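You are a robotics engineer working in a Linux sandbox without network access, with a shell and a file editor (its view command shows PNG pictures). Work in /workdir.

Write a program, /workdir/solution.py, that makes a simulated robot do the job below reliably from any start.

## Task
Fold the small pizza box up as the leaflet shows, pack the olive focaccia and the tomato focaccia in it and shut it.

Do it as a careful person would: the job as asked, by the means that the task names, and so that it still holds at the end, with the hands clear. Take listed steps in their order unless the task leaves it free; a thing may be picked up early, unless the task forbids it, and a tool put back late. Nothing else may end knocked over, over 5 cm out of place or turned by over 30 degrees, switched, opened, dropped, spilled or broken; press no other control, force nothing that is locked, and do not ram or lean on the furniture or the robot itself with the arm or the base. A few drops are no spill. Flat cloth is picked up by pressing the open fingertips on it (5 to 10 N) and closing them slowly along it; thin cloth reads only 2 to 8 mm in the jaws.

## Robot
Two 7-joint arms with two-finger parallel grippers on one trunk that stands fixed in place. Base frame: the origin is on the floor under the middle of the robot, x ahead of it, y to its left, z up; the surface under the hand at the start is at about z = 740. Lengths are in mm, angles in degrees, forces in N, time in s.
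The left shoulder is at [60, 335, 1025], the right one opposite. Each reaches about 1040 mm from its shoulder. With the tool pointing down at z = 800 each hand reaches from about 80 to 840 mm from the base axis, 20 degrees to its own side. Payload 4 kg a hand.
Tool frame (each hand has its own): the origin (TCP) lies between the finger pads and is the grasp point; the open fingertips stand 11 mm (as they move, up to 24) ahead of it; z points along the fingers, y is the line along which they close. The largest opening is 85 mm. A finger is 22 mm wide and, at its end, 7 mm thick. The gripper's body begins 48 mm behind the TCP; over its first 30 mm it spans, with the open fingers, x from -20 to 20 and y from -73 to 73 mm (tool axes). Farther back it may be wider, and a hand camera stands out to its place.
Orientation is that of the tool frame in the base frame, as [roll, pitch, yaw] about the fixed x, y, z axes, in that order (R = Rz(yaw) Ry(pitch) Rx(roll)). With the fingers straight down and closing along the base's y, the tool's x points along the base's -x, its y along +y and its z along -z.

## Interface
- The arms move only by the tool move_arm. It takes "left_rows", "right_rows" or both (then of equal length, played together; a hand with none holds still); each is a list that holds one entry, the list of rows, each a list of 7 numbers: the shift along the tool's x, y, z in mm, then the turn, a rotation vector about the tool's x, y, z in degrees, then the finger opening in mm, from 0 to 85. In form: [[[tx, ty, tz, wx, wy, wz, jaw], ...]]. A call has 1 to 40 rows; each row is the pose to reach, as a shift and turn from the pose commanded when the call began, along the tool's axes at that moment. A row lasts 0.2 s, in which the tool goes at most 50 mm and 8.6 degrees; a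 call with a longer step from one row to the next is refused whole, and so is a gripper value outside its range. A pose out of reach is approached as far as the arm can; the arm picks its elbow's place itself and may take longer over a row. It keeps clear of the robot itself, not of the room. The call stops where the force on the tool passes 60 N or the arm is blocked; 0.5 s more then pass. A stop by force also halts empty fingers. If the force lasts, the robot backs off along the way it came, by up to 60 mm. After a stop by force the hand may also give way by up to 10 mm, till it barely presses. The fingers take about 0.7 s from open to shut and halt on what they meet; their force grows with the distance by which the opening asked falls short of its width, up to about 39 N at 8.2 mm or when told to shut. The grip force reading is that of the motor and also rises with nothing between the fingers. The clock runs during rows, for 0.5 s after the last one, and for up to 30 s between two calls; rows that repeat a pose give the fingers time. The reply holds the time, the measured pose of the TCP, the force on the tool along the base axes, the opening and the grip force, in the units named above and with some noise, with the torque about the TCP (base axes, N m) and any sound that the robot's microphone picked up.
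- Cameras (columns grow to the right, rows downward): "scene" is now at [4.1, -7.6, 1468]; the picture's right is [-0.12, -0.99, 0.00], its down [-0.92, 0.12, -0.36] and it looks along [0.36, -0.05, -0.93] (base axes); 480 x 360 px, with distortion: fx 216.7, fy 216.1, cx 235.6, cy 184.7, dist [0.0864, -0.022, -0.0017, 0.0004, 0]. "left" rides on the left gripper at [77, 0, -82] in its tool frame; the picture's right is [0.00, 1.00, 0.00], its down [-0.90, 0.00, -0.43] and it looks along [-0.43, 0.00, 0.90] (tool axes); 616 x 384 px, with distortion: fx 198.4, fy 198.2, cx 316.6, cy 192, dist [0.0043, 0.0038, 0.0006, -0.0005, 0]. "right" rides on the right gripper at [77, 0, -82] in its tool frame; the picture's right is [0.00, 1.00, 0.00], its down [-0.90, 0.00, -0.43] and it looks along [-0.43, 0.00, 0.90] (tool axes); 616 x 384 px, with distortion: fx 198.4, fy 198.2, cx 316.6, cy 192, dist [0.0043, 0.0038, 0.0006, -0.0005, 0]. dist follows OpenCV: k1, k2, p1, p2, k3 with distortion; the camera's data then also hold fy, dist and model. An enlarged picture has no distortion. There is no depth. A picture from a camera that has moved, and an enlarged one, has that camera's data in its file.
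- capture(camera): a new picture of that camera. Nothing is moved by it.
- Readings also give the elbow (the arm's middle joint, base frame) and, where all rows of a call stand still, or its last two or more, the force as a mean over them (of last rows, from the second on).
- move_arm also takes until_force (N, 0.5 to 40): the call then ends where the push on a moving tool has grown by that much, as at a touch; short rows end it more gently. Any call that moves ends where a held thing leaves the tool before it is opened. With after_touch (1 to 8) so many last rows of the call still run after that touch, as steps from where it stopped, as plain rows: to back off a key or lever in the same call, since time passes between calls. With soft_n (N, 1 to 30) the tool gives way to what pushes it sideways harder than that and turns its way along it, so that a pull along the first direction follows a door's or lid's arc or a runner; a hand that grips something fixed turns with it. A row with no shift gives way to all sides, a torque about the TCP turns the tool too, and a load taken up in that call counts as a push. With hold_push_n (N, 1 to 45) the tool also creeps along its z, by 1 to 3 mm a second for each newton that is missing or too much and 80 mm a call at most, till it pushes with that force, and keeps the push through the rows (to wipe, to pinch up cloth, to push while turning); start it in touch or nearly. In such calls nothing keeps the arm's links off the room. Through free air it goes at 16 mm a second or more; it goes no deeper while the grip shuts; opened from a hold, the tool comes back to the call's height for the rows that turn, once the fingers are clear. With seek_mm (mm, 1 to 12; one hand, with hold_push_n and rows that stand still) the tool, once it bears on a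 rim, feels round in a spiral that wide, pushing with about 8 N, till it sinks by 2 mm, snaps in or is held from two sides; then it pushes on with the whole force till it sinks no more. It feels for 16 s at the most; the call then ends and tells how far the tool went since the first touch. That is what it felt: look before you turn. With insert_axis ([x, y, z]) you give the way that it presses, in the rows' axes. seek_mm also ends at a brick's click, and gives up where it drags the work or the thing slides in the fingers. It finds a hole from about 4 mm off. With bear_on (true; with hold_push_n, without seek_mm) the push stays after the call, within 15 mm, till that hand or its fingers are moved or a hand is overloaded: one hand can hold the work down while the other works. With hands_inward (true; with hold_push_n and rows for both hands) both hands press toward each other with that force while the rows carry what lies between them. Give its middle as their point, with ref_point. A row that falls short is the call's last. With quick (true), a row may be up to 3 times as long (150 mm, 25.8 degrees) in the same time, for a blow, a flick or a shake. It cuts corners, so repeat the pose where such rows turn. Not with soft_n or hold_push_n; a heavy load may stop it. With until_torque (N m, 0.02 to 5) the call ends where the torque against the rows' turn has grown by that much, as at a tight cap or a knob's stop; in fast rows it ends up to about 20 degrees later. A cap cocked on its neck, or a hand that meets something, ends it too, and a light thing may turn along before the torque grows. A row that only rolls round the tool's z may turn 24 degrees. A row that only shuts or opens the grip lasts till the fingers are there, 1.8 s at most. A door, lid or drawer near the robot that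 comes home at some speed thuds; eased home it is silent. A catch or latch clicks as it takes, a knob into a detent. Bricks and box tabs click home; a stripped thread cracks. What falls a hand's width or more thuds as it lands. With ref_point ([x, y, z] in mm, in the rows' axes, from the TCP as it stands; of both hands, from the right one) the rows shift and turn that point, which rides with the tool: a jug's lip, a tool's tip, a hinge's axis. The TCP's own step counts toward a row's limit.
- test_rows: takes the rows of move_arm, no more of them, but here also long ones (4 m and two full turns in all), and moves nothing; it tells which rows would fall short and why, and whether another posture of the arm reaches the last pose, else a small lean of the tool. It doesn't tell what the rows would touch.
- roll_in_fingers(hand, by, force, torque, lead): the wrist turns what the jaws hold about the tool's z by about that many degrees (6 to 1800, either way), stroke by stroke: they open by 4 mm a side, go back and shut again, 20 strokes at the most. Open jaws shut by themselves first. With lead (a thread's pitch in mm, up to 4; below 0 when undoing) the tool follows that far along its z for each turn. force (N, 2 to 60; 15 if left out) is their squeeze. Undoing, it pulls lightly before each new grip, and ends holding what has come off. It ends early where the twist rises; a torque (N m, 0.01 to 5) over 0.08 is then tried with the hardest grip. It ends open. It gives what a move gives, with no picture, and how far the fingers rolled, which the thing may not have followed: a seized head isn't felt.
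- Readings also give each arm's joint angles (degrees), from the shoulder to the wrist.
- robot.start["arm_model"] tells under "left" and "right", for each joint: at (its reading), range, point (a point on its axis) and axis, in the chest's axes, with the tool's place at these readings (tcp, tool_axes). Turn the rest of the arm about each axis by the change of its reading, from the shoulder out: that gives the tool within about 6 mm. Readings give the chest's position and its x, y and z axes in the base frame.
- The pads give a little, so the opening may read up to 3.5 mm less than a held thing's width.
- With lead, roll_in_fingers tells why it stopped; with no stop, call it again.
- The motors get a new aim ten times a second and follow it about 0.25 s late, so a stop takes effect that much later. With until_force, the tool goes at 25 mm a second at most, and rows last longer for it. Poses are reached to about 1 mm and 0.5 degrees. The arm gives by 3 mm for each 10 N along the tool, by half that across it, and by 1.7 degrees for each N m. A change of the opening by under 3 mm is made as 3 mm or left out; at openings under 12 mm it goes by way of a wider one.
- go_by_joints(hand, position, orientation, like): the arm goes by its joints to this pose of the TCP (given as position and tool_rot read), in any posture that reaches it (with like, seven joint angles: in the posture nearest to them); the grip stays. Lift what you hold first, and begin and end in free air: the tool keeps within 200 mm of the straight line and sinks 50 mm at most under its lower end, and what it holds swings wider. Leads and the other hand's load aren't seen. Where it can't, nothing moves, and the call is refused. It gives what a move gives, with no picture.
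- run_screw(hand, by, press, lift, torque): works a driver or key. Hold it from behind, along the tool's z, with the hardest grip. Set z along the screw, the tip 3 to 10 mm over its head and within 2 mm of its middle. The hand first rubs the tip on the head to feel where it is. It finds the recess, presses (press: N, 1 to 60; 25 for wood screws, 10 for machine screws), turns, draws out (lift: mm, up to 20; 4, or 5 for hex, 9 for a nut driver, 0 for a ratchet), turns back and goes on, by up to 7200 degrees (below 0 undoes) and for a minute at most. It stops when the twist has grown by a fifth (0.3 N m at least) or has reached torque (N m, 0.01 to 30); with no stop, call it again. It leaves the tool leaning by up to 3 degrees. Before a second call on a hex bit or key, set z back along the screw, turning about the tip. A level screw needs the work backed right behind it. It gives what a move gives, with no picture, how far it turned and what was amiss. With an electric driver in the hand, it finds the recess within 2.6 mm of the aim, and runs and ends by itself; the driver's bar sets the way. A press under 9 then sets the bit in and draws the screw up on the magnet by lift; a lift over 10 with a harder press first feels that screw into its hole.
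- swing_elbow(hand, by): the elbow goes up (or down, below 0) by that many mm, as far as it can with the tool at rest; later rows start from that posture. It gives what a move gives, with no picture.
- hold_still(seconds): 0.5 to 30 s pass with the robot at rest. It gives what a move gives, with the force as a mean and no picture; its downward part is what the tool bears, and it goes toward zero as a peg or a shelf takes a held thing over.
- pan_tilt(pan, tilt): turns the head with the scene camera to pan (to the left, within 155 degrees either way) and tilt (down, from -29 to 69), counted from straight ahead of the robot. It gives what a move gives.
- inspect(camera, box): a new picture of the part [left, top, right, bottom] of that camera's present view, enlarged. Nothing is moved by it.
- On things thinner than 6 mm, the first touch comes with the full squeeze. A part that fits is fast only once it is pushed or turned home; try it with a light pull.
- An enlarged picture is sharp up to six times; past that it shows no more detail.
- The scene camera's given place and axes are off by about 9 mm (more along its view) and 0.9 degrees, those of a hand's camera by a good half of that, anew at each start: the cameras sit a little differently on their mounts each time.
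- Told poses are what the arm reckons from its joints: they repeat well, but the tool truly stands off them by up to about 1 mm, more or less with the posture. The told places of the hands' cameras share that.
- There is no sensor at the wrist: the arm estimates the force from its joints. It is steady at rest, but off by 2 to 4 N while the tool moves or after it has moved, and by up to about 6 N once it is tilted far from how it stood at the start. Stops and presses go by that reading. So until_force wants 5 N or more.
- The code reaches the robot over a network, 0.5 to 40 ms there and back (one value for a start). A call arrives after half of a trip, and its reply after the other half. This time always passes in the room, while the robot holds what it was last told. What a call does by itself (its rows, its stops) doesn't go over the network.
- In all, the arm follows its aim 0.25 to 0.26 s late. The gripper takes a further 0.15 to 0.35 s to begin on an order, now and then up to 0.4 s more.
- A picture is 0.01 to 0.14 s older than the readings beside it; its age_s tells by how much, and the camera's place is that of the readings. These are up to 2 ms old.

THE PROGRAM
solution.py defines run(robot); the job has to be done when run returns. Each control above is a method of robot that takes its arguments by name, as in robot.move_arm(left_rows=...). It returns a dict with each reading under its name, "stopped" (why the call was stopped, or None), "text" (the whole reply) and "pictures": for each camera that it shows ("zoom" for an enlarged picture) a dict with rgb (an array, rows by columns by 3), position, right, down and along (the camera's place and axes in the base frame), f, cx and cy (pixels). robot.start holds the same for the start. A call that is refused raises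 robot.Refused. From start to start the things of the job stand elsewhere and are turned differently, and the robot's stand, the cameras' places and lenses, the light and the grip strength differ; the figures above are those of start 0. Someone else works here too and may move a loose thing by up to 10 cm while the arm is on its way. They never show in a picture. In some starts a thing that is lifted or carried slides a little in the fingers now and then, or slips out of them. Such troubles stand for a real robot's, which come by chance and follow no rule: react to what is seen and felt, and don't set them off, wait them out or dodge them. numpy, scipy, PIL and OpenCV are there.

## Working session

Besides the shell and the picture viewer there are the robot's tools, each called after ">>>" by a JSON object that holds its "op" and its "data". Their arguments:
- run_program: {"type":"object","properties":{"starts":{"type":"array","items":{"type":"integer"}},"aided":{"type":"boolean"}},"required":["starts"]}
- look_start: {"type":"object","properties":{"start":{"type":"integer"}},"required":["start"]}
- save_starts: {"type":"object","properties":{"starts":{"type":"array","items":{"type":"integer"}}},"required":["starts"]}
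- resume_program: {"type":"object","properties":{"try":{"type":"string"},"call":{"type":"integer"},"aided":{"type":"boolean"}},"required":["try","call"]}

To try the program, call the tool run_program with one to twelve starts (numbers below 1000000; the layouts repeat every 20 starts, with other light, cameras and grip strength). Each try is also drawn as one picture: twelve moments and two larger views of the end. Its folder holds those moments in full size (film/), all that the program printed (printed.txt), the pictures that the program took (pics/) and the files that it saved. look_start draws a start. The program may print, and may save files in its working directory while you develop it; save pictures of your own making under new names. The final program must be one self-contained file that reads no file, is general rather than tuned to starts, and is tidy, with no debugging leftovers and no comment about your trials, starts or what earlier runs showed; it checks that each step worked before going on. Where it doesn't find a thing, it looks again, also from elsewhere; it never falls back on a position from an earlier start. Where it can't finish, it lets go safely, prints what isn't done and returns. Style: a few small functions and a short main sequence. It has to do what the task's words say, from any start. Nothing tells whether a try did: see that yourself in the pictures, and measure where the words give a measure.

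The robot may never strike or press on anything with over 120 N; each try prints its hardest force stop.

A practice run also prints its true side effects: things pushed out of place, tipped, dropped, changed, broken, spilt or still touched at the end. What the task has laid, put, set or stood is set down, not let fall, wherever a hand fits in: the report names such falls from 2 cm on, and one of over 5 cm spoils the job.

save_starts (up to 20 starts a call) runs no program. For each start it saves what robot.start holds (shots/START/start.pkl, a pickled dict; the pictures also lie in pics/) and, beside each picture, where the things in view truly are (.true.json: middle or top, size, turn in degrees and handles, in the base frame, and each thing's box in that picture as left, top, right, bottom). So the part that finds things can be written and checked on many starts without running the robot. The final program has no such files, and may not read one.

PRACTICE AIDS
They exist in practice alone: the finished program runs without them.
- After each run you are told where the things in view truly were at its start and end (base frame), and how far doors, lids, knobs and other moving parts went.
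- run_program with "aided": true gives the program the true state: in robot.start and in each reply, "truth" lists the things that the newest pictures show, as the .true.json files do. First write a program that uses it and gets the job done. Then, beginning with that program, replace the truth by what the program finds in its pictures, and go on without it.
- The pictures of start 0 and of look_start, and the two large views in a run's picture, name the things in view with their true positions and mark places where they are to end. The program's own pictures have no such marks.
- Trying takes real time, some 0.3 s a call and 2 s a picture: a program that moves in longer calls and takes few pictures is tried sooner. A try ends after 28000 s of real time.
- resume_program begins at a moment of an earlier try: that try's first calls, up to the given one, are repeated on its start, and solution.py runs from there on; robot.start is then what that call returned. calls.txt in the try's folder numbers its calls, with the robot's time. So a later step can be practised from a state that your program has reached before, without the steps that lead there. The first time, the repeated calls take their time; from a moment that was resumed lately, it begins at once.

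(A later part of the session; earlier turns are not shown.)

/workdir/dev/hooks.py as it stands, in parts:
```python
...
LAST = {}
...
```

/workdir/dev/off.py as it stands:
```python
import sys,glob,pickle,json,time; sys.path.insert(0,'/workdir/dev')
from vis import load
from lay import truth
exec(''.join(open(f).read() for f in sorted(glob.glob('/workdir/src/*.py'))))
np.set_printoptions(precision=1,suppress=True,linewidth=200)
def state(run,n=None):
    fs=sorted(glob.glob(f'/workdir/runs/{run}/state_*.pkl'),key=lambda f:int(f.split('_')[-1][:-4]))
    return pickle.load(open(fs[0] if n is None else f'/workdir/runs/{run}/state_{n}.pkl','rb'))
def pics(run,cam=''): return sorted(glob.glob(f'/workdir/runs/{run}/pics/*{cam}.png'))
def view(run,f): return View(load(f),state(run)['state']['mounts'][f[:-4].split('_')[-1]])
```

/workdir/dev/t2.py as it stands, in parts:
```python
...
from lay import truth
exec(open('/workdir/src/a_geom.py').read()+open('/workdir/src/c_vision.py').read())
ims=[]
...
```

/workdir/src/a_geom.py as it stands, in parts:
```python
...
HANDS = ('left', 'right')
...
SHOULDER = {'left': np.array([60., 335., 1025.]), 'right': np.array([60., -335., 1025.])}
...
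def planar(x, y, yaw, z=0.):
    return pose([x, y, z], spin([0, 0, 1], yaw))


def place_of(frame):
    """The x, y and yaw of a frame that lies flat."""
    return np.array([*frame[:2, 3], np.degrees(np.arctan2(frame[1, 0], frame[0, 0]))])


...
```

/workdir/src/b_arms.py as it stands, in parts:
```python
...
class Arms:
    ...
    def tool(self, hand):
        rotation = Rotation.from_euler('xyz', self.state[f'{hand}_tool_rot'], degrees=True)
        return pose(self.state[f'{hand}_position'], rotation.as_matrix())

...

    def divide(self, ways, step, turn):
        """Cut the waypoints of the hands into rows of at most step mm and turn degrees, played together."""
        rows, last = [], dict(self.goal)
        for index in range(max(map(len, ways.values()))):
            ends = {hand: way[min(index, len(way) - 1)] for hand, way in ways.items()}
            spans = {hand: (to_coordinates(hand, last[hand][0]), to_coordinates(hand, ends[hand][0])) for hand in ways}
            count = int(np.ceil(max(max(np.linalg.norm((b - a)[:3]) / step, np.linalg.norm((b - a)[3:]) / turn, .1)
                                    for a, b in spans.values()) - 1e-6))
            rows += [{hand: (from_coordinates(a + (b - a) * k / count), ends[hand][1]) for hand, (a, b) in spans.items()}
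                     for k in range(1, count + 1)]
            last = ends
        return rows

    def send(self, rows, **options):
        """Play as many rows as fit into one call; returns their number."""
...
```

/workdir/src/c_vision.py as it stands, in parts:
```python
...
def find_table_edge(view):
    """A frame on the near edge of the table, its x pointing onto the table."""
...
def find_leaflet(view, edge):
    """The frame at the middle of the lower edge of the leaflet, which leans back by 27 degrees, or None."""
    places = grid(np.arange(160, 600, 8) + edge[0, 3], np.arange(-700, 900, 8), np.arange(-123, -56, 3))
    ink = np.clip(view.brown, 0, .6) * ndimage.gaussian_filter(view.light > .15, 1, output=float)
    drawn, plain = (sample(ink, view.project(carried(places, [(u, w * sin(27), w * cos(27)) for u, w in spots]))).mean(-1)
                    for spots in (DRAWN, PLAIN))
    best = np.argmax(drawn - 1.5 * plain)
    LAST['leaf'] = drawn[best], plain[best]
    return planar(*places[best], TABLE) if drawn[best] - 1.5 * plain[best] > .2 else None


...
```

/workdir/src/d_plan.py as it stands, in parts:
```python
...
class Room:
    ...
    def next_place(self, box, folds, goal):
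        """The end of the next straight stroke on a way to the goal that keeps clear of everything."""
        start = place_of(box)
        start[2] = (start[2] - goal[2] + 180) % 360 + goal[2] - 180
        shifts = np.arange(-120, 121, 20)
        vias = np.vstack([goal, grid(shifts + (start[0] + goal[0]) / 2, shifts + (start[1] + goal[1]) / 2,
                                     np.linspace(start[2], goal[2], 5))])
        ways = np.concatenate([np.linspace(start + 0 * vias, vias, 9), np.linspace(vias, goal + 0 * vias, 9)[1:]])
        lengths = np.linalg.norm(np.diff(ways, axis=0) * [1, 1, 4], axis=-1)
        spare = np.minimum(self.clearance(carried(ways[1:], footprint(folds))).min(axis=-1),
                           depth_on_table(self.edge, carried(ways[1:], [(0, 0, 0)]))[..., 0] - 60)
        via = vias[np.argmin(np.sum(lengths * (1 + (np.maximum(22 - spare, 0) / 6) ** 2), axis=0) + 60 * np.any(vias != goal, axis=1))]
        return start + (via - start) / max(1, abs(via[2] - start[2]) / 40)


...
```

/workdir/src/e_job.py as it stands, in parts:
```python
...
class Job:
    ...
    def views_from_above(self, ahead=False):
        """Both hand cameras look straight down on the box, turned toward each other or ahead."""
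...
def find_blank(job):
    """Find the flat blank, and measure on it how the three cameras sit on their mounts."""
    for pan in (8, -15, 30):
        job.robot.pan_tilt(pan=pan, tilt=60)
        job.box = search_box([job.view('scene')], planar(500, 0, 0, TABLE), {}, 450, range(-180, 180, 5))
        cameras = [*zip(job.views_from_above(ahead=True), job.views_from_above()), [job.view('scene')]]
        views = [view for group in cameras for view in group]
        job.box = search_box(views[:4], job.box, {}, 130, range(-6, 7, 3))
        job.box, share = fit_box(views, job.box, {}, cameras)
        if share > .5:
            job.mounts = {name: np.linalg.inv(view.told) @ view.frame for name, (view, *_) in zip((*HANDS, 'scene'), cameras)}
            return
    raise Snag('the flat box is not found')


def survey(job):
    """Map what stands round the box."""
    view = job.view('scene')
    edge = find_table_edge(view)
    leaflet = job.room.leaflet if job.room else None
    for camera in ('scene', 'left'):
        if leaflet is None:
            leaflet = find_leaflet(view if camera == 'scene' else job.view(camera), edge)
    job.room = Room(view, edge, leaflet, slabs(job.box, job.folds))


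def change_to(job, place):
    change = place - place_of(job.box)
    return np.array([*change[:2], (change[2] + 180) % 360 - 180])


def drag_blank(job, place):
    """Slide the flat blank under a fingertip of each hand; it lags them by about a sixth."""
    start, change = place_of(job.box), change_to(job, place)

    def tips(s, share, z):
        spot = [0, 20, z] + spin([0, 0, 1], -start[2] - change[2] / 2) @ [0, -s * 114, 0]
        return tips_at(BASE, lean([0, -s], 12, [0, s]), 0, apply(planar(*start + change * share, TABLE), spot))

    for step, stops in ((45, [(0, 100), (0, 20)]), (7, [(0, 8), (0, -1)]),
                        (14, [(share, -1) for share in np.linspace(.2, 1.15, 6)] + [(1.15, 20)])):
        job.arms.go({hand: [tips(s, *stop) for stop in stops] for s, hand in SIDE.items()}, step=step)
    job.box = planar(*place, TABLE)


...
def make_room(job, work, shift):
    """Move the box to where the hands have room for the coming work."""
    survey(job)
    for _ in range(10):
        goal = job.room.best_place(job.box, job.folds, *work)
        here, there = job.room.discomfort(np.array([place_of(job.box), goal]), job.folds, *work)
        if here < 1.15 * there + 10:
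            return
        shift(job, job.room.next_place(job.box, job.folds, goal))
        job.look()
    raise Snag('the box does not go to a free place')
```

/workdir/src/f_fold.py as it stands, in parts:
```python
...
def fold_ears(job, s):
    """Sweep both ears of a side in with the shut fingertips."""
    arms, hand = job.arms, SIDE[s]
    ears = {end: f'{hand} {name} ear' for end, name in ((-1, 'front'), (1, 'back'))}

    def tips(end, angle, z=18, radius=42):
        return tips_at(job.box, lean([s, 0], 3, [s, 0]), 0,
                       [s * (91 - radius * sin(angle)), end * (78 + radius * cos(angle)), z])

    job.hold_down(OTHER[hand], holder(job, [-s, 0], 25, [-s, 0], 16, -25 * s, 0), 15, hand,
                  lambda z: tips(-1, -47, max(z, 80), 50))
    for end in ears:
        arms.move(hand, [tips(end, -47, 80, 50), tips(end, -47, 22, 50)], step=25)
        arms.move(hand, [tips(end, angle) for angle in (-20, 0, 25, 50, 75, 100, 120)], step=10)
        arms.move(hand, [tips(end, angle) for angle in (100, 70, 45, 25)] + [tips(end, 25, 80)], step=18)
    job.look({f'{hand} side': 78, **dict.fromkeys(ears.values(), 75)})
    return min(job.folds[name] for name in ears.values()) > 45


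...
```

```bash
cd /workdir; python3 - <<'P'
def sub(f,a,b):
    s=open(f).read(); assert a in s,(f,a); open(f,'w').write(s.replace(a,b))
sub('src/c_vision.py',"    LAST['leaf'] = drawn[best], plain[best]\n","")
sub('src/c_vision.py',"plain[best] > .2 else","plain[best] > .17 else")
sub('src/b_arms.py','''    def divide(self''','''    def unwind(self):
        """Roll both wrists away from their stops, and bring round an arm whose shoulder is bent backward."""
        models = self.robot.start['arm_model']
        turns = {hand: -np.sign(models[hand]['at'][6] * self.tool(hand)[:3, 2] @ models[hand]['axis'][6]) for hand in HANDS}
        self.send([{hand: (self.goal[hand][0] @ planar(0, 0, turns[hand] * angle), 85) for hand in HANDS}
                   for angle in range(20, 181, 20)][:6])
        for hand in HANDS:
            if models[hand]['at'][1] < 0:
                position = SHOULDER[hand] + [360, 0, 75]
                self.state = self.robot.go_by_joints(hand=hand, position=position.tolist(), orientation=[180, 0, 0],
                                                     like=[0, 15, 0, 85, 0, 80, 0])
                self.goal[hand] = self.tool(hand), 85

    def divide(self''')
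sub('src/b_arms.py',"range(20, 181, 20)][:6])","range(20, 121, 20)])")
sub('src/e_job.py','''    for pan in (8, -15, 30):''','''    job.arms.unwind()
    for pan in (8, -15, 30):''')
sub('src/e_job.py','''    view = job.view('scene')
    edge = find_table_edge(view)
    leaflet = job.room.leaflet if job.room else None
    for camera in ('scene', 'left'):
        if leaflet is None:
            leaflet = find_leaflet(view if camera == 'scene' else job.view(camera), edge)
''','''    view = job.view('scene')
    edge = find_table_edge(view)
    leaflet = find_leaflet(view, edge)
    if leaflet is None:
        job.views_from_above(ahead=True)
        leaflet = find_leaflet(job.view('scene'), edge)
''')
sub('src/e_job.py','''    """Slide the flat blank under a fingertip of each hand; it lags them by about a sixth."""
    start, change = place_of(job.box), change_to(job, place)
''','''    """Slide the flat blank under a fingertip of each hand; it lags behind them, most of all in turning."""
    start, change = place_of(job.box), change_to(job, place) * [1.12, 1.12, 1.4]
''')
sub('src/e_job.py',"np.linspace(.2, 1.15, 6)] + [(1.15, 20)]","np.linspace(0, 1, 7)[1:]] + [(1, 20)]")
sub('src/e_job.py',"        if here < 1.15 * there + 10:","        if here < 1.15 * there + 10 or np.all(abs(change_to(job, goal)) < [6, 6, 3]):")
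sub('src/d_plan.py',"abs(via[2] - start[2]) / 40)","abs(via[2] - start[2]) / 36)")
sub('src/f_fold.py',"(-20, 0, 25, 50, 75, 100, 120)","(-20, 0, 25, 50, 75, 100, 126)")
P
dev/build.sh
```

```text
1099 solution.py
```

>>> {"op": "run_program", "data": {"starts": [8,3,18,9,15,1], "aided": true}}

```text
start 8: the program ran to its end; ended at 299 s after 154 calls; force stops 0; side effects: none; picture: runs/043_start8/film.png
truly, at the start (base frame, mm): small pizza box middle [515.0, 166.0, 741.0], turned -92.0 degrees; olive focaccia middle [566.0, -148.0, 758.0], turned 90.0 degrees; small pizza box inside top [517.0, 166.0, 743.0], turned -92.0 degrees; tomato focaccia middle [562.0, -64.0, 758.0], turned 94.0 degrees; focaccia board middle [564.0, -106.0, 744.0], turned 92.0 degrees; small pizza box left side middle [519.0, 280.0, 741.0], turned to 0.0 degrees (shut 90.0, open 0.0); small pizza box left front ear middle [412.0, 283.0, 741.0], turned to -0.0 degrees (shut 90.0, open 0.0); small pizza box front wall middle [409.0, 170.0, 741.0], turned to -0.0 degrees (shut 90.0, open 0.0); small pizza box wall top middle [381.0, 171.0, 741.0], turned to -0.0 degrees (shut 90.0, open 0.0); small pizza box left back ear middle [625.0, 276.0, 741.0], turned to 0.0 degrees (shut 90.0, open 0.0); small pizza box back wall middle [622.0, 162.0, 741.0], turned to -0.0 degrees (shut 90.0, open 0.0); small pizza box inner wall middle [354.0, 172.0, 741.0], turned to 0.0 degrees (shut 90.0, open 0.0); small pizza box right side middle [511.0, 52.0, 741.0], turned to 0.0 degrees (shut 90.0, open 0.0); small pizza box right front ear middle [404.0, 56.0, 741.0], turned to -0.0 degrees (shut 90.0, open 0.0); small pizza box right back ear middle [617.0, 49.0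, 741.0], turned to 0.0 degrees (shut 90.0, open 0.0); small yellow t-shirt middle [698.0, -411.0, 772.0], its own corners (two of the hem, then the upper outer ends) [[619.0, -415.0, 741.0], [691.0, -407.0, 741.0], [747.0, -509.0, 741.0], [643.0, -334.0, 741.0]], the middle of its top edge [782.0, -434.0, 745.0], 21% lying open
truly, at the end (base frame, mm): small pizza box middle [502.0, 163.0, 742.0], turned -90.0 degrees; olive focaccia middle [566.0, -148.0, 758.0], turned 90.0 degrees; small pizza box inside top [504.0, 163.0, 743.0], turned -90.0 degrees; tomato focaccia middle [562.0, -64.0, 758.0], turned 94.0 degrees; small pizza box left back ear middle [589.0, 231.0, 770.0], turned to 72.2 degrees (shut 90.0, open 0.0); small pizza box right back ear middle [589.0, 96.0, 770.0], turned to 72.8 degrees (shut 90.0, open 0.0); small pizza box left side middle [502.0, 256.0, 766.0], turned to 79.5 degrees (shut 90.0, open 0.0); small pizza box right side middle [503.0, 69.0, 766.0], turned to 79.6 degrees (shut 90.0, open 0.0); focaccia board middle [564.0, -106.0, 744.0], turned 92.0 degrees; small pizza box right front ear middle [420.0, 97.0, 771.0], turned to 79.8 degrees (shut 90.0, open 0.0); small pizza box left front ear middle [419.0, 227.0, 771.0], turned to 79.8 degrees (shut 90.0, open 0.0); small pizza box left lid wing middle [712.0, 268.0, 742.0], turned to 0.0 degrees (shut 90.0, open 0.0); small pizza box right lid wing middle [714.0, 61.0, 742.0], turned to 0.0 degrees (shut 90.0, open 0.0); small pizza box back wall middle [609.0, 163.0, 742.0], turned to -0.0 degrees (shut 90.0, open 0.0); small pizza box inner wall middle [412.0, 162.0, 803.0], turned to 19.5 degrees (shut 90.0, open 0.0); small pizza box wall top middle [393.0, 162.0, 784.0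], turned to 63.8 degrees (shut 90.0, open 0.0)
truly, parts that move: small pizza box left side turns from 90 (shut) to 0 (open) degrees: 0 at the start, 0 to 146.3 on the way, 79.5 at the end; small pizza box left front ear turns from 90 (shut) to 0 (open) degrees: -0 at the start, -28.8 to 143.4 on the way, 79.8 at the end; small pizza box front wall turns from 90 (shut) to 0 (open) degrees: -0 at the start, -0 to 94.8 on the way, 53.3 at the end; small pizza box wall top turns from 90 (shut) to 0 (open) degrees: -0 at the start, -0 to 125.9 on the way, 63.8 at the end; small pizza box left back ear turns from 90 (shut) to 0 (open) degrees: 0 at the start, -28.8 to 142.3 on the way, 72.2 at the end; small pizza box back wall turns from 90 (shut) to 0 (open) degrees: -0 at the start, -0 to 0.1 on the way, -0 at the end; small pizza box inner wall turns from 90 (shut) to 0 (open) degrees: 0 at the start, 0 to 42.9 on the way, 19.5 at the end; small pizza box right side turns from 90 (shut) to 0 (open) degrees: 0 at the start, 0 to 147.4 on the way, 79.6 at the end
fold_front: right hand out of reach, approached as far as the arm can: row 1 (row 1: the arm would meet the other arm; short by 5.0 mm and 4.0 degrees)
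fold_front: right hand out of reach, approached as far as the arm can: row 2 (row 2: the arm would meet the other arm; short by 6.0 mm and 5.0 degrees)
fold_front: right hand out of reach, approached as far as the arm can: row 1 (row 1: the arm would meet the other arm; short by 5.0 mm and 6.0 degrees)
Not done: fold_front did not work

start 3: the program ran to its end; ended at 398 s after 209 calls; force stops 0; side effects: none; picture: runs/043_start3/film.png
truly, at the start (base frame, mm): small pizza box middle [376.0, 197.0, 741.0], turned -10.0 degrees; olive focaccia middle [340.0, -131.0, 758.0], turned 66.0 degrees; small pizza box inside top [377.0, 199.0, 743.0], turned -10.0 degrees; tomato focaccia middle [371.0, -53.0, 758.0], turned 70.0 degrees; small pizza box right lid wing middle [513.0, 388.0, 741.0], turned to 0.0 degrees (shut 90.0, open 0.0); small pizza box right back ear middle [506.0, 283.0, 741.0], turned to 0.0 degrees (shut 90.0, open 0.0); small pizza box lid middle [411.0, 402.0, 741.0], turned to 0.0 degrees (shut 90.0, open 0.0); small pizza box back wall middle [394.0, 302.0, 741.0], turned to -0.0 degrees (shut 90.0, open 0.0); small pizza box lid flap middle [427.0, 497.0, 741.0], turned to 0.0 degrees (shut 90.0, open 0.0); small pizza box right side middle [489.0, 179.0, 741.0], turned to 0.0 degrees (shut 90.0, open 0.0); focaccia board middle [356.0, -92.0, 744.0], turned 68.0 degrees; small pizza box left lid wing middle [309.0, 422.0, 741.0], turned to 0.0 degrees (shut 90.0, open 0.0); pizza box leaflet middle [740.0, 555.0, 873.0], turned -97.0 degrees; small pizza box left back ear middle [282.0, 320.0, 741.0], turned to 0.0 degrees (shut 90.0, open 0.0); small pizza box right front ear middle [471.0, 73.0, 741.0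], turned to -0.0 degrees (shut 90.0, open 0.0); small pizza box inner wall middle [350.0, 38.0, 741.0], turned to -0.0 degrees (shut 90.0, open 0.0)
truly, at the end (base frame, mm): small pizza box middle [440.0, 176.0, 742.0], turned -89.0 degrees; olive focaccia middle [332.0, -146.0, 758.0], turned 75.0 degrees; small pizza box inside top [442.0, 176.0, 743.0], turned -89.0 degrees; tomato focaccia middle [351.0, -64.0, 758.0], turned 79.0 degrees; small pizza box left back ear middle [526.0, 245.0, 769.0], turned to 71.5 degrees (shut 90.0, open 0.0); small pizza box right back ear middle [527.0, 112.0, 770.0], turned to 75.2 degrees (shut 90.0, open 0.0); small pizza box left side middle [438.0, 269.0, 766.0], turned to 81.8 degrees (shut 90.0, open 0.0); small pizza box right side middle [443.0, 84.0, 766.0], turned to 81.8 degrees (shut 90.0, open 0.0); small pizza box right front ear middle [363.0, 111.0, 770.0], turned to 87.8 degrees (shut 90.0, open 0.0); small pizza box left front ear middle [360.0, 238.0, 770.0], turned to 87.8 degrees (shut 90.0, open 0.0); small pizza box left lid wing middle [649.0, 284.0, 742.0], turned to 0.1 degrees (shut 90.0, open 0.0); small pizza box back wall middle [547.0, 179.0, 741.0], turned to -0.0 degrees (shut 90.0, open 0.0); small pizza box inner wall middle [362.0, 175.0, 796.0], turned to 71.0 degrees (shut 90.0, open 0.0); small pizza box right lid wing middle [653.0, 78.0, 742.0], turned to 0.1 degrees (shut 90.0, open 0.0); small pizza box wall top middle [338.0, 174.0, 789.0], turned to 36.8 degrees (shut 90.0, open 0.0); small pizza box front wall middle [348.0, 174.0, 764.0], turned to 63.8 degrees (shut 90.0, open 0.0)
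truly, parts that move: small pizza box right lid wing turns from 90 (shut) to 0 (open) degrees: 0 at the start, 0 to 0.1 on the way, 0.1 at the end; small pizza box right back ear turns from 90 (shut) to 0 (open) degrees: 0 at the start, -27.3 to 143.2 on the way, 75.2 at the end; small pizza box lid turns from 90 (shut) to 0 (open) degrees: 0 at the start, -0.3 to 0.1 on the way, -0 at the end; small pizza box back wall turns from 90 (shut) to 0 (open) degrees: -0 at the start, -0 to 0.3 on the way, -0 at the end; small pizza box lid flap turns from 90 (shut) to 0 (open) degrees: 0 at the start, 0 to 0 on the way, -0 at the end; small pizza box right side turns from 90 (shut) to 0 (open) degrees: 0 at the start, 0 to 145.6 on the way, 81.8 at the end; small pizza box left lid wing turns from 90 (shut) to 0 (open) degrees: 0 at the start, 0 to 0.1 on the way, 0.1 at the end; small pizza box left back ear turns from 90 (shut) to 0 (open) degrees: 0 at the start, -37.3 to 142.9 on the way, 71.5 at the end
Not done: fold_front did not work

start 18: the program ran to its end; ended at 424 s after 204 calls; force stops 0; side effects: none; picture: runs/043_start18/film.png
truly, at the start (base frame, mm): small pizza box middle [391.0, 228.0, 741.0], turned -137.0 degrees; olive focaccia middle [366.0, -237.0, 758.0], turned 54.0 degrees; small pizza box inside top [392.0, 227.0, 743.0], turned -137.0 degrees; tomato focaccia middle [413.0, -167.0, 758.0], turned 58.0 degrees; small pizza box left side middle [473.0, 306.0, 741.0], turned to 0.0 degrees (shut 90.0, open 0.0); small pizza box right lid wing middle [460.0, 4.0, 741.0], turned to 0.0 degrees (shut 90.0, open 0.0); small pizza box left front ear middle [399.0, 384.0, 741.0], turned to -0.0 degrees (shut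 90.0, open 0.0); focaccia board middle [390.0, -202.0, 744.0], turned 56.0 degrees; small pizza box front wall middle [317.0, 305.0, 741.0], turned to -0.0 degrees (shut 90.0, open 0.0); small pizza box left back ear middle [546.0, 229.0, 741.0], turned to 0.0 degrees (shut 90.0, open 0.0); small pizza box wall top middle [298.0, 325.0, 741.0], turned to -0.0 degrees (shut 90.0, open 0.0); small pizza box inner wall middle [279.0, 345.0, 741.0], turned to -0.0 degrees (shut 90.0, open 0.0); small pizza box back wall middle [464.0, 151.0, 741.0], turned to -0.0 degrees (shut 90.0, open 0.0); small pizza box lid flap middle [599.0, 8.0, 741.0], turned to 0.0 degrees (shut 90.0, open 0.0); small pizza box right back ear middle [381.0, 73.0, 741.0], turned to 0.0 degrees (shut 90.0, open 0.0); small pizza box lid middle [533.0, 78.0, 741.0], turned to 0.0 degrees (shut 90.0, open 0.0)
truly, at the end (base frame, mm): small pizza box middle [428.0, 180.0, 742.0], turned -92.0 degrees; olive focaccia middle [366.0, -237.0, 758.0], turned 54.0 degrees; small pizza box inside top [430.0, 180.0, 743.0], turned -92.0 degrees; tomato focaccia middle [413.0, -167.0, 758.0], turned 58.0 degrees; small pizza box lid flap middle [731.0, 171.0, 741.0], turned to -0.0 degrees (shut 90.0, open 0.0); small pizza box right lid wing middle [636.0, 92.0, 760.0], turned to 98.9 degrees (shut 90.0, open 0.0); small pizza box right back ear middle [501.0, 115.0, 766.0], turned to 97.5 degrees (shut 90.0, open 0.0); small pizza box back wall middle [534.0, 177.0, 742.0], turned to -0.0 degrees (shut 90.0, open 0.0); small pizza box lid middle [635.0, 174.0, 741.0], turned to 0.0 degrees (shut 90.0, open 0.0); small pizza box left lid wing middle [641.0, 255.0, 760.0], turned to 99.4 degrees (shut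 90.0, open 0.0); small pizza box left back ear middle [506.0, 239.0, 766.0], turned to 94.2 degrees (shut 90.0, open 0.0); small pizza box right side middle [425.0, 90.0, 766.0], turned to 89.2 degrees (shut 90.0, open 0.0); small pizza box left side middle [430.0, 269.0, 766.0], turned to 89.2 degrees (shut 90.0, open 0.0); small pizza box wall top middle [349.0, 182.0, 791.0], turned to 89.6 degrees (shut 90.0, open 0.0); small pizza box inner wall middle [353.0, 182.0, 766.0], turned to 89.6 degrees (shut 90.0, open 0.0); small pizza box front wall middle [346.0, 182.0, 766.0], turned to 89.4 degrees (shut 90.0, open 0.0)
truly, parts that move: small pizza box left side turns from 90 (shut) to 0 (open) degrees: 0 at the start, 0 to 150.2 on the way, 89.2 at the end; small pizza box right lid wing turns from 90 (shut) to 0 (open) degrees: 0 at the start, 0 to 172 on the way, 98.9 at the end; small pizza box left front ear turns from 90 (shut) to 0 (open) degrees: -0 at the start, -42.4 to 144.8 on the way, 89.6 at the end; small pizza box front wall turns from 90 (shut) to 0 (open) degrees: -0 at the start, -0 to 90.5 on the way, 89.4 at the end; small pizza box left back ear turns from 90 (shut) to 0 (open) degrees: 0 at the start, -42.3 to 170.7 on the way, 94.2 at the end; small pizza box wall top turns from 90 (shut) to 0 (open) degrees: -0 at the start, -0 to 129.8 on the way, 89.6 at the end; small pizza box inner wall turns from 90 (shut) to 0 (open) degrees: -0 at the start, -0 to 108.6 on the way, 89.6 at the end; small pizza box back wall turns from 90 (shut) to 0 (open) degrees: -0 at the start, -0 to 0.1 on the way, -0 at the end
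fold_flap: left hand out of reach, approached as far as the arm can: row 6 (row 6: the arm would meet the other arm; short by 29.0 mm and 0.0 degrees)
Not done: left hand out of reach, approached as far as the arm can: row 5 (row 5: the arm would meet the other arm; short by 10.0 mm and 6.0 degrees)

start 9: the program ran to its end; ended at 113 s after 59 calls; force stops 0; side effects: none; picture: runs/043_start9/film.png
truly, at the start (base frame, mm): small pizza box middle [505.0, 229.0, 741.0], turned -94.0 degrees; olive focaccia middle [586.0, -69.0, 758.0], turned 74.0 degrees; small pizza box inside top [507.0, 229.0, 743.0], turned -94.0 degrees; tomato focaccia middle [606.0, 13.0, 758.0], turned 78.0 degrees; small pizza box left side middle [514.0, 343.0, 741.0], turned to 0.0 degrees (shut 90.0, open 0.0); small pizza box left front ear middle [407.0, 350.0, 741.0], turned to -0.0 degrees (shut 90.0, open 0.0); small pizza box left back ear middle [619.0, 335.0, 741.0], turned to 0.0 degrees (shut 90.0, open 0.0); small pizza box front wall middle [399.0, 237.0, 741.0], turned to -0.0 degrees (shut 90.0, open 0.0); focaccia board middle [596.0, -28.0, 744.0], turned 76.0 degrees; small pizza box back wall middle [611.0, 222.0, 741.0], turned to -0.0 degrees (shut 90.0, open 0.0); small pizza box wall top middle [372.0, 239.0, 741.0], turned to -0.0 degrees (shut 90.0, open 0.0); small pizza box inner wall middle [344.0, 241.0, 741.0], turned to -0.0 degrees (shut 90.0, open 0.0); small pizza box left lid wing middle [723.0, 317.0, 741.0], turned to 0.0 degrees (shut 90.0, open 0.0); pizza box leaflet middle [751.0, 602.0, 873.0], turned -85.0 degrees; small pizza box right side middle [497.0, 116.0, 741.0], turned to 0.0 degrees (shut 90.0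, open 0.0); small pizza box lid middle [712.0, 214.0, 741.0], turned to 0.0 degrees (shut 90.0, open 0.0)
truly, at the end (base frame, mm): small pizza box middle [531.0, 246.0, 742.0], turned -93.0 degrees; olive focaccia middle [586.0, -69.0, 758.0], turned 74.0 degrees; small pizza box inside top [533.0, 246.0, 743.0], turned -93.0 degrees; tomato focaccia middle [606.0, 13.0, 758.0], turned 78.0 degrees; small pizza box right back ear middle [632.0, 148.0, 766.0], turned to 2.1 degrees (shut 90.0, open 0.0); small pizza box left side middle [536.0, 339.0, 766.0], turned to 80.1 degrees (shut 90.0, open 0.0); small pizza box right lid wing middle [736.0, 132.0, 742.0], turned to 0.0 degrees (shut 90.0, open 0.0); small pizza box right side middle [526.0, 152.0, 766.0], turned to 79.2 degrees (shut 90.0, open 0.0); small pizza box back wall middle [637.0, 240.0, 742.0], turned to -0.0 degrees (shut 90.0, open 0.0); small pizza box right front ear middle [441.0, 184.0, 771.0], turned to 73.6 degrees (shut 90.0, open 0.0); small pizza box front wall middle [425.0, 251.0, 742.0], turned to 0.0 degrees (shut 90.0, open 0.0); small pizza box left front ear middle [430.0, 352.0, 764.0], turned to -15.7 degrees (shut 90.0, open 0.0); small pizza box left back ear middle [641.0, 341.0, 764.0], turned to -15.7 degrees (shut 90.0, open 0.0); small pizza box lid middle [738.0, 235.0, 741.0], turned to 0.0 degrees (shut 90.0, open 0.0); small pizza box wall top middle [397.0, 253.0, 742.0], turned to -0.0 degrees (shut 90.0, open 0.0); focaccia board middle [596.0, -28.0, 744.0], turned 76.0 degrees
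truly, parts that move: small pizza box left side turns from 90 (shut) to 0 (open) degrees: 0 at the start, 0 to 149.1 on the way, 80.1 at the end; small pizza box left front ear turns from 90 (shut) to 0 (open) degrees: -0 at the start, -35.9 to 0.4 on the way, -15.7 at the end; small pizza box left back ear turns from 90 (shut) to 0 (open) degrees: 0 at the start, -35.8 to 0.1 on the way, -15.7 at the end; small pizza box front wall turns from 90 (shut) to 0 (open) degrees: -0 at the start, -0 to 0.4 on the way, 0 at the end; small pizza box back wall turns from 90 (shut) to 0 (open) degrees: -0 at the start, -0 to 0.1 on the way, -0 at the end; small pizza box wall top turns from 90 (shut) to 0 (open) degrees: -0 at the start, -0 to -0 on the way, -0 at the end; small pizza box inner wall turns from 90 (shut) to 0 (open) degrees: -0 at the start, -0 to -0 on the way, -0 at the end; small pizza box left lid wing turns from 90 (shut) to 0 (open) degrees: 0 at the start, 0 to 0 on the way, 0 at the end
fold_ears: right hand out of reach, approached as far as the arm can: row 5 (row 5: joint 4 at its end (1 is at the shoulder); short by 7.0 mm and 0.0 degrees)
Not done: right hand out of reach, approached as far as the arm can: row 2 (row 2: joint 4 at its end (1 is at the shoulder); short by 22.0 mm and 0.0 degrees)

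start 15: the program ran to its end; ended at 234 s after 115 calls; force stops 0; side effects: none; picture: runs/043_start15/film.png
truly, at the start (base frame, mm): small pizza box middle [499.0, 70.0, 741.0], turned -122.0 degrees; olive focaccia middle [399.0, -223.0, 758.0], turned -20.0 degrees; small pizza box inside top [500.0, 69.0, 743.0], turned -122.0 degrees; tomato focaccia middle [478.0, -249.0, 758.0], turned -16.0 degrees; small pizza box left side middle [560.0, 166.0, 741.0], turned to 0.0 degrees (shut 90.0, open 0.0); small pizza box back wall middle [588.0, 13.0, 741.0], turned to -0.0 degrees (shut 90.0, open 0.0); small pizza box left back ear middle [649.0, 109.0, 741.0], turned to 0.0 degrees (shut 90.0, open 0.0); small pizza box front wall middle [409.0, 127.0, 741.0], turned to -0.0 degrees (shut 90.0, open 0.0); small pizza box left front ear middle [469.0, 223.0, 741.0], turned to -0.0 degrees (shut 90.0, open 0.0); small pizza box wall top middle [386.0, 142.0, 741.0], turned to -0.0 degrees (shut 90.0, open 0.0); small pizza box right side middle [438.0, -26.0, 741.0], turned to 0.0 degrees (shut 90.0, open 0.0); small pizza box inner wall middle [362.0, 157.0, 741.0], turned to 0.0 degrees (shut 90.0, open 0.0); small pizza box right back ear middle [527.0, -82.0, 741.0], turned to 0.0 degrees (shut 90.0, open 0.0); small pizza box right front ear middle [347.0, 32.0, 741.0], turned to -0.0 degrees (shut 90.0, open 0.0); small pizza box lid middle [674.0, -41.0, 741.0], turned to 0.0 degrees (shut 90.0, open 0.0); small pizza box left lid wing middle [732.0, 44.0, 741.0], turned to 0.0 degrees (shut 90.0, open 0.0)
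truly, at the end (base frame, mm): small pizza box middle [594.0, 27.0, 742.0], turned -94.0 degrees; olive focaccia middle [399.0, -223.0, 758.0], turned -20.0 degrees; small pizza box inside top [596.0, 27.0, 743.0], turned -94.0 degrees; tomato focaccia middle [478.0, -249.0, 758.0], turned -16.0 degrees; small pizza box left side middle [600.0, 122.0, 765.0], turned to 75.5 degrees (shut 90.0, open 0.0); small pizza box right back ear middle [676.0, -48.0, 772.0], turned to 71.6 degrees (shut 90.0, open 0.0); small pizza box right side middle [588.0, -67.0, 765.0], turned to 76.1 degrees (shut 90.0, open 0.0); small pizza box left back ear middle [685.0, 92.0, 772.0], turned to 71.6 degrees (shut 90.0, open 0.0); small pizza box left front ear middle [512.0, 101.0, 772.0], turned to 73.0 degrees (shut 90.0, open 0.0); small pizza box right front ear middle [502.0, -35.0, 772.0], turned to 71.3 degrees (shut 90.0, open 0.0); small pizza box back wall middle [700.0, 21.0, 742.0], turned to 0.1 degrees (shut 90.0, open 0.0); small pizza box right lid wing middle [798.0, -89.0, 742.0], turned to 0.0 degrees (shut 90.0, open 0.0); small pizza box left lid wing middle [810.0, 117.0, 742.0], turned to 0.0 degrees (shut 90.0, open 0.0); small pizza box front wall middle [488.0, 34.0, 742.0], turned to -0.0 degrees (shut 90.0, open 0.0); small pizza box lid middle [801.0, 14.0, 742.0], turned to -0.1 degrees (shut 90.0, open 0.0); small pizza box wall top middle [460.0, 36.0, 742.0], turned to 6.3 degrees (shut 90.0, open 0.0)
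truly, parts that move: small pizza box left side turns from 90 (shut) to 0 (open) degrees: 0 at the start, 0 to 144.2 on the way, 75.5 at the end; small pizza box back wall turns from 90 (shut) to 0 (open) degrees: -0 at the start, -0 to 0.1 on the way, 0.1 at the end; small pizza box left back ear turns from 90 (shut) to 0 (open) degrees: 0 at the start, -24.5 to 143.5 on the way, 71.6 at the end; small pizza box front wall turns from 90 (shut) to 0 (open) degrees: -0 at the start, -0.1 to 8.2 on the way, -0 at the end; small pizza box left front ear turns from 90 (shut) to 0 (open) degrees: -0 at the start, -24.5 to 145.9 on the way, 73 at the end; small pizza box wall top turns from 90 (shut) to 0 (open) degrees: -0 at the start, -0 to 18.6 on the way, 6.3 at the end; small pizza box right side turns from 90 (shut) to 0 (open) degrees: 0 at the start, 0 to 146.1 on the way, 76.1 at the end; small pizza box inner wall turns from 90 (shut) to 0 (open) degrees: 0 at the start, 0 to 53.1 on the way, 23.7 at the end
fold_front: right hand out of reach, approached as far as the arm can: row 3 (row 3: the arm would meet the other arm; short by 4.0 mm and 0.0 degrees)
fold_front: right hand out of reach, approached as far as the arm can: row 2 (row 2: the arm would meet the other arm; short by 5.0 mm and 0.0 degrees)
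fold_front: right hand out of reach, approached as far as the arm can: row 13 (row 13: the arm would meet the other arm; short by 7.0 mm and 0.0 degrees)
Not done: fold_front did not work

start 1: the program ran to its end; ended at 168 s after 82 calls; force stops 0; side effects: none; picture: runs/043_start1/film.png
truly, at the start (base frame, mm): small pizza box middle [502.0, 124.0, 741.0], turned -93.0 degrees; olive focaccia middle [619.0, -170.0, 758.0], turned -163.0 degrees; small pizza box inside top [504.0, 124.0, 743.0], turned -93.0 degrees; tomato focaccia middle [540.0, -198.0, 758.0], turned -159.0 degrees; small pizza box left side middle [509.0, 238.0, 741.0], turned to 0.0 degrees (shut 90.0, open 0.0); small pizza box left front ear middle [402.0, 244.0, 741.0], turned to -0.0 degrees (shut 90.0, open 0.0); focaccia board middle [579.0, -184.0, 744.0], turned -161.0 degrees; small pizza box left back ear middle [615.0, 231.0, 741.0], turned to 0.0 degrees (shut 90.0, open 0.0); small pizza box front wall middle [396.0, 131.0, 741.0], turned to -0.0 degrees (shut 90.0, open 0.0); small pizza box wall top middle [368.0, 132.0, 741.0], turned to -0.0 degrees (shut 90.0, open 0.0); small pizza box back wall middle [608.0, 118.0, 741.0], turned to -0.0 degrees (shut 90.0, open 0.0); small pizza box inner wall middle [341.0, 134.0, 741.0], turned to -0.0 degrees (shut 90.0, open 0.0); small pizza box right side middle [496.0, 11.0, 741.0], turned to 0.0 degrees (shut 90.0, open 0.0); small pizza box left lid wing middle [719.0, 215.0, 741.0], turned to 0.0 degrees (shut 90.0, open 0.0); small pizza box right front ear middle [388.0, 17.0, 741.0], turned to -0.0 degrees (shut 90.0, open 0.0); small pizza box lid middle [709.0, 112.0, 741.0], turned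 to 0.0 degrees (shut 90.0, open 0.0)
truly, at the end (base frame, mm): small pizza box middle [530.0, 92.0, 742.0], turned -101.0 degrees; olive focaccia middle [619.0, -170.0, 758.0], turned -163.0 degrees; small pizza box inside top [531.0, 92.0, 743.0], turned -101.0 degrees; tomato focaccia middle [540.0, -198.0, 758.0], turned -159.0 degrees; small pizza box right back ear middle [613.0, -27.0, 764.0], turned to -10.9 degrees (shut 90.0, open 0.0); small pizza box left side middle [548.0, 184.0, 766.0], turned to 77.5 degrees (shut 90.0, open 0.0); small pizza box left back ear middle [652.0, 168.0, 764.0], turned to -9.2 degrees (shut 90.0, open 0.0); small pizza box right side middle [511.0, -2.0, 765.0], turned to 75.2 degrees (shut 90.0, open 0.0); focaccia board middle [579.0, -184.0, 744.0], turned -161.0 degrees; small pizza box right lid wing middle [716.0, -51.0, 742.0], turned to 0.0 degrees (shut 90.0, open 0.0); small pizza box left front ear middle [444.0, 210.0, 764.0], turned to -9.2 degrees (shut 90.0, open 0.0); small pizza box back wall middle [634.0, 71.0, 741.0], turned to -0.0 degrees (shut 90.0, open 0.0); small pizza box right front ear middle [435.0, 42.0, 773.0], turned to 80.7 degrees (shut 90.0, open 0.0); small pizza box left lid wing middle [756.0, 152.0, 742.0], turned to 0.0 degrees (shut 90.0, open 0.0); small pizza box lid middle [733.0, 51.0, 741.0], turned to 0.0 degrees (shut 90.0, open 0.0); small pizza box front wall middle [425.0, 113.0, 742.0], turned to 0.1 degrees (shut 90.0, open 0.0)
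truly, parts that move: small pizza box left side turns from 90 (shut) to 0 (open) degrees: 0 at the start, 0 to 146.1 on the way, 77.5 at the end; small pizza box left front ear turns from 90 (shut) to 0 (open) degrees: -0 at the start, -25.8 to 0.2 on the way, -9.2 at the end; small pizza box left back ear turns from 90 (shut) to 0 (open) degrees: 0 at the start, -25.8 to 0.1 on the way, -9.2 at the end; small pizza box front wall turns from 90 (shut) to 0 (open) degrees: -0 at the start, -0 to 0.3 on the way, 0.1 at the end; small pizza box wall top turns from 90 (shut) to 0 (open) degrees: -0 at the start, -0 to -0 on the way, 0 at the end; small pizza box back wall turns from 90 (shut) to 0 (open) degrees: -0 at the start, -0 to 0.1 on the way, -0 at the end; small pizza box inner wall turns from 90 (shut) to 0 (open) degrees: -0 at the start, -0 to -0 on the way, -0 at the end; small pizza box right side turns from 90 (shut) to 0 (open) degrees: 0 at the start, 0 to 146.4 on the way, 75.2 at the end
fold_ears: right hand out of reach, approached as far as the arm can: row 9 (row 9: the arm would meet the other arm; short by 8.0 mm and 0.0 degrees)
fold_ears: right hand out of reach, approached as far as the arm can: row 11 (row 11: the arm would meet the other arm; short by 16.0 mm and 0.0 degrees)
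fold_ears: right hand out of reach, approached as far as the arm can: row 10 (row 10: the arm would meet the other arm; short by 4.0 mm and 0.0 degrees)
Not done: fold_ears did not work
```

```bash
cd /workdir; cat > dev/log.sh <<'P'
#!/bin/bash
# dev/log.sh RUN_start FROM_PATTERN NLINES
grep -A ${3:-40} -m1 -- "$2" /workdir/runs/$1/log.txt | sed 's/ |[lr]G[0-9./]*\( |\|$\)/\1/g; s/hand out of reach,approached as far as the arm can: row [0-9]*//; s/; the commanded pose is now the measured one//; s/views_from_above/look/; s/(1 is at the shoulder)//' | grep -vE '^[0-9]+ [a-z_]+:[0-9]+ *$' | cut -c1-${4:-170}
P
chmod +x dev/log.sh; dev/log.sh 043_start18 "## fold_front" 36; echo; dev/log.sh 043_start8 "## fold_front" 24;  echo; dev/log.sh 043_start3 "## fold_front" 36
```

```text
84 ## fold_front ()
85 hold_down:610  |lF[-1,0,4]
86 press:272 box=(435,210,741,-93) |lF[0,4,23]
87 press:274  |lF[3,3,31]
88 curl_front:759  |lF[3,3,31] |rF[-1,-3,8]
89 curl_front:759  |lF[3,3,30] |rF[-13,2,7]
90 curl_front:759 IW=22 box=(436,210,741,-93) WT=20 |lF[4,3,30] |rF[-13,0,5]
91 curl_front:759 IW=6 WT=5 |lF[4,3,30]
92 curl_front:759 IW=27 WT=37 |lF[4,3,30] |rF[-6,0,1]
93 curl_front:759 FW=6 IW=25 WT=78 |lF[4,3,30] |rF[-3,1,2]
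94 curl_front:759 FW=2 IW=14 WT=49 |lF[4,3,30]
95 curl_front:759 FW=4 IW=15 WT=80 |lF[4,3,30] |rF[-13,0,1]
96 curl_front:759 FW=0 LFE=86 RFE=86 box=(437,210,741,-94) WT=130 |lF[5,2,29] |rF[-7,2,1]
97 curl_front:759 IW=11 LFE=73 RFE=72 WT=64 |lF[5,2,29]
98 raise_front:769  |lF[4,2,30]
99 raise_front:770 WT=73 |lF[5,2,29] |rF[-4,2,0]
100 raise_front:772 FW=42 |lF[5,2,30] |rF[-6,1,1]
101 raise_front:772 FW=88 IW=10 LFE=106 LS=74 RFE=107 RS=73 WT=56 |lF[5,2,29] |rF[-5,-2,3]
102 lock_front:782 FW=87 LS=73 RFE=104 RS=74 |lF[5,2,29]
103 lock_front:782 FW=82 IW=15 LS=82 RS=82 WT=74 |lF[5,2,29] |rF[-1,0,5]
104 lock_front:782 FW=79 IW=23 LFE=97 LS=91 RFE=94 RS=91 box=(437,210,742,-94) WT=87 |lF[0,0,5] |rG35.2/8 TEXT stopped in row 3 (right hand): the held thing left the tool
105 lock_front:782 FW=80 IW=24 LFE=95 RFE=93 box=(437,210,741,-94) |lF[1,2,33] |rF[0,-2,10]
106 lock_front:782 FW=82 IW=51 LFE=94 LS=92 RFE=89 RS=90 WT=74 |lF[1,2,34] |rF[-2,-6,16]
107 lock_front:785 FW=89 IW=62 LFE=90 LS=90 RFE=90 box=(436,210,741,-94) WT=96 |lF[-1,2,7] |rG30.0/2 TEXT stopped in row 4 (right hand): the held thing left the tool
108 lock_front:785  |lF[3,-1,32] |rF[1,3,0]
109 lock_front:785 FW=90 IW=73 LS=89 RS=89 WT=88 |lF[2,-1,32] |rF[3,1,-1]
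110 lock_front:785 IW=107 WT=68 |lF[3,-1,32] |rF[1,-3,-1]
111 lock_front:785 IW=109 LS=88 RS=88 WT=72 |lF[2,-1,32] |rF[0,-3,-1]
112 lock_front:785 IW=108 |lF[2,-1,32] |rG9.2/29
113 lock_front:785 WT=70 |lF[2,-1,32] |rF[4,0,-3]
114 lock_front:785 IW=106 WT=74 |lF[2,-1,32] |rG9.2/29
115 lock_front:785 WT=75 |lF[2,-1,32] |rF[-1,-6,13]
116 lock_front:786 IW=98 LS=89 RS=89 WT=81 |lF[2,-1,32] |lG54.5/14 TEXT heard: click,click
117 seat_front:791  |lF[2,-1,32]
118 seat_front:792 IW=90 LFE=91 RFE=91 WT=89 |lF[3,0,31] |rF[-4,-8,26]
119 seat_front:793 FW=89 LFE=90 RFE=90 |lF[2,-1,32]
120 look:591 box=(436,210,742,-94) TEXT stopped in row 2 (left hand): the held thing left the tool

77 ## fold_front ()
79 press:272 box=(495,164,741,-89) |lF[-3,-2,20]
80 press:274  |lF[0,1,29]
81 curl_front:759  |lF[-1,1,30] |rF[-2,-2,4]
82 curl_front:759  |lF[0,1,29] |rF[-15,-3,7]
83 curl_front:759 IW=21 box=(496,164,741,-89) WT=20 |lF[2,1,29] |rF[-15,-1,5]
84 curl_front:759 IW=5 WT=5 |lF[2,1,29]
85 curl_front:759 FW=3 IW=24 box=(497,164,741,-89) WT=35 |lF[2,1,29] |rF[-9,0,3]
86 curl_front:759 FW=7 IW=22 box=(497,164,741,-90) WT=76 |lF[2,1,29] |rF[-6,2,2]
87 curl_front:759 FW=1 IW=13 WT=49 |lF[2,1,29] |rF[-4,0,1]
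88 curl_front:759 FW=3 IW=14 WT=74 |lF[3,1,29] |rF[-16,-2,3]
89 curl_front:759 FW=0 IW=13 LFE=82 RFE=82 box=(498,164,741,-90) WT=126 |lF[4,2,29] |rF[-9,1,3]
90 curl_front:759 IW=10 LFE=72 RFE=76 WT=63 |lF[4,2,29]
91 raise_front:769  |lF[3,2,29]
92 raise_front:770 WT=73 |lF[3,2,29] |rF[-4,-2,2]
93 raise_front:772 FW=39 WT=72 |lF[4,2,29] |rF[-7,-2,0]
94 raise_front:772 FW=85 IW=8 LFE=105 LS=73 RFE=104 RS=74 WT=60 |lF[4,1,28] |rF[-6,-2,8]
95 lock_front:782 IW=9 LFE=100 LS=76 RFE=99 RS=76 WT=58 |lF[4,1,29] |rF[-2,-1,6]
96 lock_front:782 FW=82 IW=13 LFE=101 LS=82 RFE=101 RS=82 WT=72 |lF[3,2,29] |rF[-2,-1,10]
97 lock_front:782 FW=89 LFE=103 LS=90 RFE=103 RS=90 WT=85 |lF[4,1,28] |rF[-2,-3,15]
98 lock_front:782 FW=90 LFE=104 LS=91 RFE=104 RS=91 WT=86 |lF[4,1,28] |rF[-2,-3,14] |rG32.4/6 TEXT right  (row 1: the arm would meet the other arm; short by 5.0 mm and 4.
PRINT fold_front: right  (row 1: the arm would meet the other arm; short by 5.0 mm and 4.0 degrees)
99 look:591 FW=47 IW=10 LFE=77 LS=80 RFE=78 RS=80 box=(503,163,742,-90) WT=64 |lF[0,3,-2] TEXT stopped in row 2 (left hand): the held thing left the tool
100 look:591 LS=79 RFE=77

95 ## fold_front ()
97 press:272 box=(443,177,741,-89) |lF[-2,2,21]
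98 press:274  |lF[2,3,29]
99 curl_front:759  |lF[2,2,29] |rF[1,0,7]
100 curl_front:759  |lF[3,2,29] |rF[-13,1,8]
101 curl_front:759 IW=24 box=(444,177,741,-89) WT=19 |lF[3,2,29] |rF[-11,-1,6]
102 curl_front:759 IW=7 WT=5 |lF[3,2,29]
103 curl_front:759 IW=43 WT=22 |lF[3,2,29] |rF[-6,-1,2]
104 curl_front:759 FW=8 IW=85 |lF[3,2,29] |rF[-5,0,2]
105 curl_front:759 FW=0 IW=57 WT=11 |lF[3,2,29]
106 curl_front:759 FW=1 IW=105 WT=22 |lF[4,2,29] |rF[-15,-1,3]
107 curl_front:759 FW=0 IW=142 LFE=81 RFE=80 WT=20 |lF[3,2,29] |rF[-5,1,3]
108 curl_front:759 IW=71 LFE=72 RFE=73 WT=9 |lF[4,2,29]
109 raise_front:769  |lF[3,2,29]
110 raise_front:770  |lF[4,2,29] |rF[-12,-3,2]
111 raise_front:772 FW=44 LFE=73 WT=11 |lF[4,2,29] |rF[-11,-2,4]
112 raise_front:772 FW=86 IW=66 LFE=94 LS=73 RFE=93 RS=73 WT=8 |lF[4,2,28] |rF[-3,0,1]
113 lock_front:782 IW=67 LFE=92 LS=74 RFE=92 RS=74 |lF[4,2,29]
114 lock_front:782 FW=88 IW=74 LFE=95 LS=75 RFE=94 RS=75 WT=7 |lF[4,2,28] |rF[4,-4,15]
115 lock_front:782 FW=91 IW=79 LFE=100 LS=76 RFE=99 RS=76 WT=6 |lF[4,2,29] |rF[5,-4,24]
116 lock_front:782 FW=93 IW=84 LFE=103 LS=79 RFE=102 RS=79 WT=8 |lF[4,2,28] |rF[4,-9,36]
117 lock_front:785 FW=92 IW=88 LFE=102 LS=81 RS=80 WT=9 |lF[6,2,27] |rF[3,-11,49]
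118 lock_front:785 FW=82 IW=94 LFE=88 LS=83 RFE=88 RS=83 WT=17 |lF[4,2,28] |rF[3,-9,48]
119 lock_front:785 IW=95 WT=18 |lF[4,2,28] |rF[0,-11,51]
120 lock_front:785 FW=84 IW=79 LFE=89 LS=88 RFE=89 RS=88 box=(443,177,741,-89) WT=55 |lF[-1,0,6] |rF[1,0,5] TEXT stopped in row 2 (right hand): the held thing left the to
121 lock_front:785 FW=87 IW=92 LS=89 RS=89 WT=61 |lF[0,2,36] |rF[16,1,26]
122 lock_front:785 FW=90 IW=113 LFE=90 RFE=90 box=(441,177,741,-89) WT=65 |lF[-2,2,36] |rF[18,2,14]
123 lock_front:785 IW=108 box=(440,177,741,-89) WT=66 |lF[-3,2,37] |rF[19,2,10]
124 lock_front:785 IW=112 WT=67 |lF[-3,2,38] |rF[18,3,10]
125 lock_front:785 IW=110 WT=68 |lF[-3,2,38] |rF[16,0,13]
126 lock_front:786 FW=50 IW=72 LFE=80 LS=80 RFE=80 RS=81 WT=37 |lF[-3,2,38]
127 seat_front:791 FW=51 IW=73 LFE=81 LS=81 RFE=81 |lF[-2,2,37] |rF[-1,-2,10]
128 seat_front:792 FW=53 IW=86 LFE=88 LS=90 RFE=88 RS=90 WT=36 |lF[-2,2,37] |rF[0,-8,30]
129 seat_front:793 FW=51 IW=81 LFE=84 LS=86 RFE=84 RS=86 |lF[-3,2,38]
130 look:591 FW=50 IW=72 LFE=79 LS=80 RFE=80 RS=81 box=(439,177,742,-89) TEXT stopped in row 3 (left hand): the held thing left the tool
```

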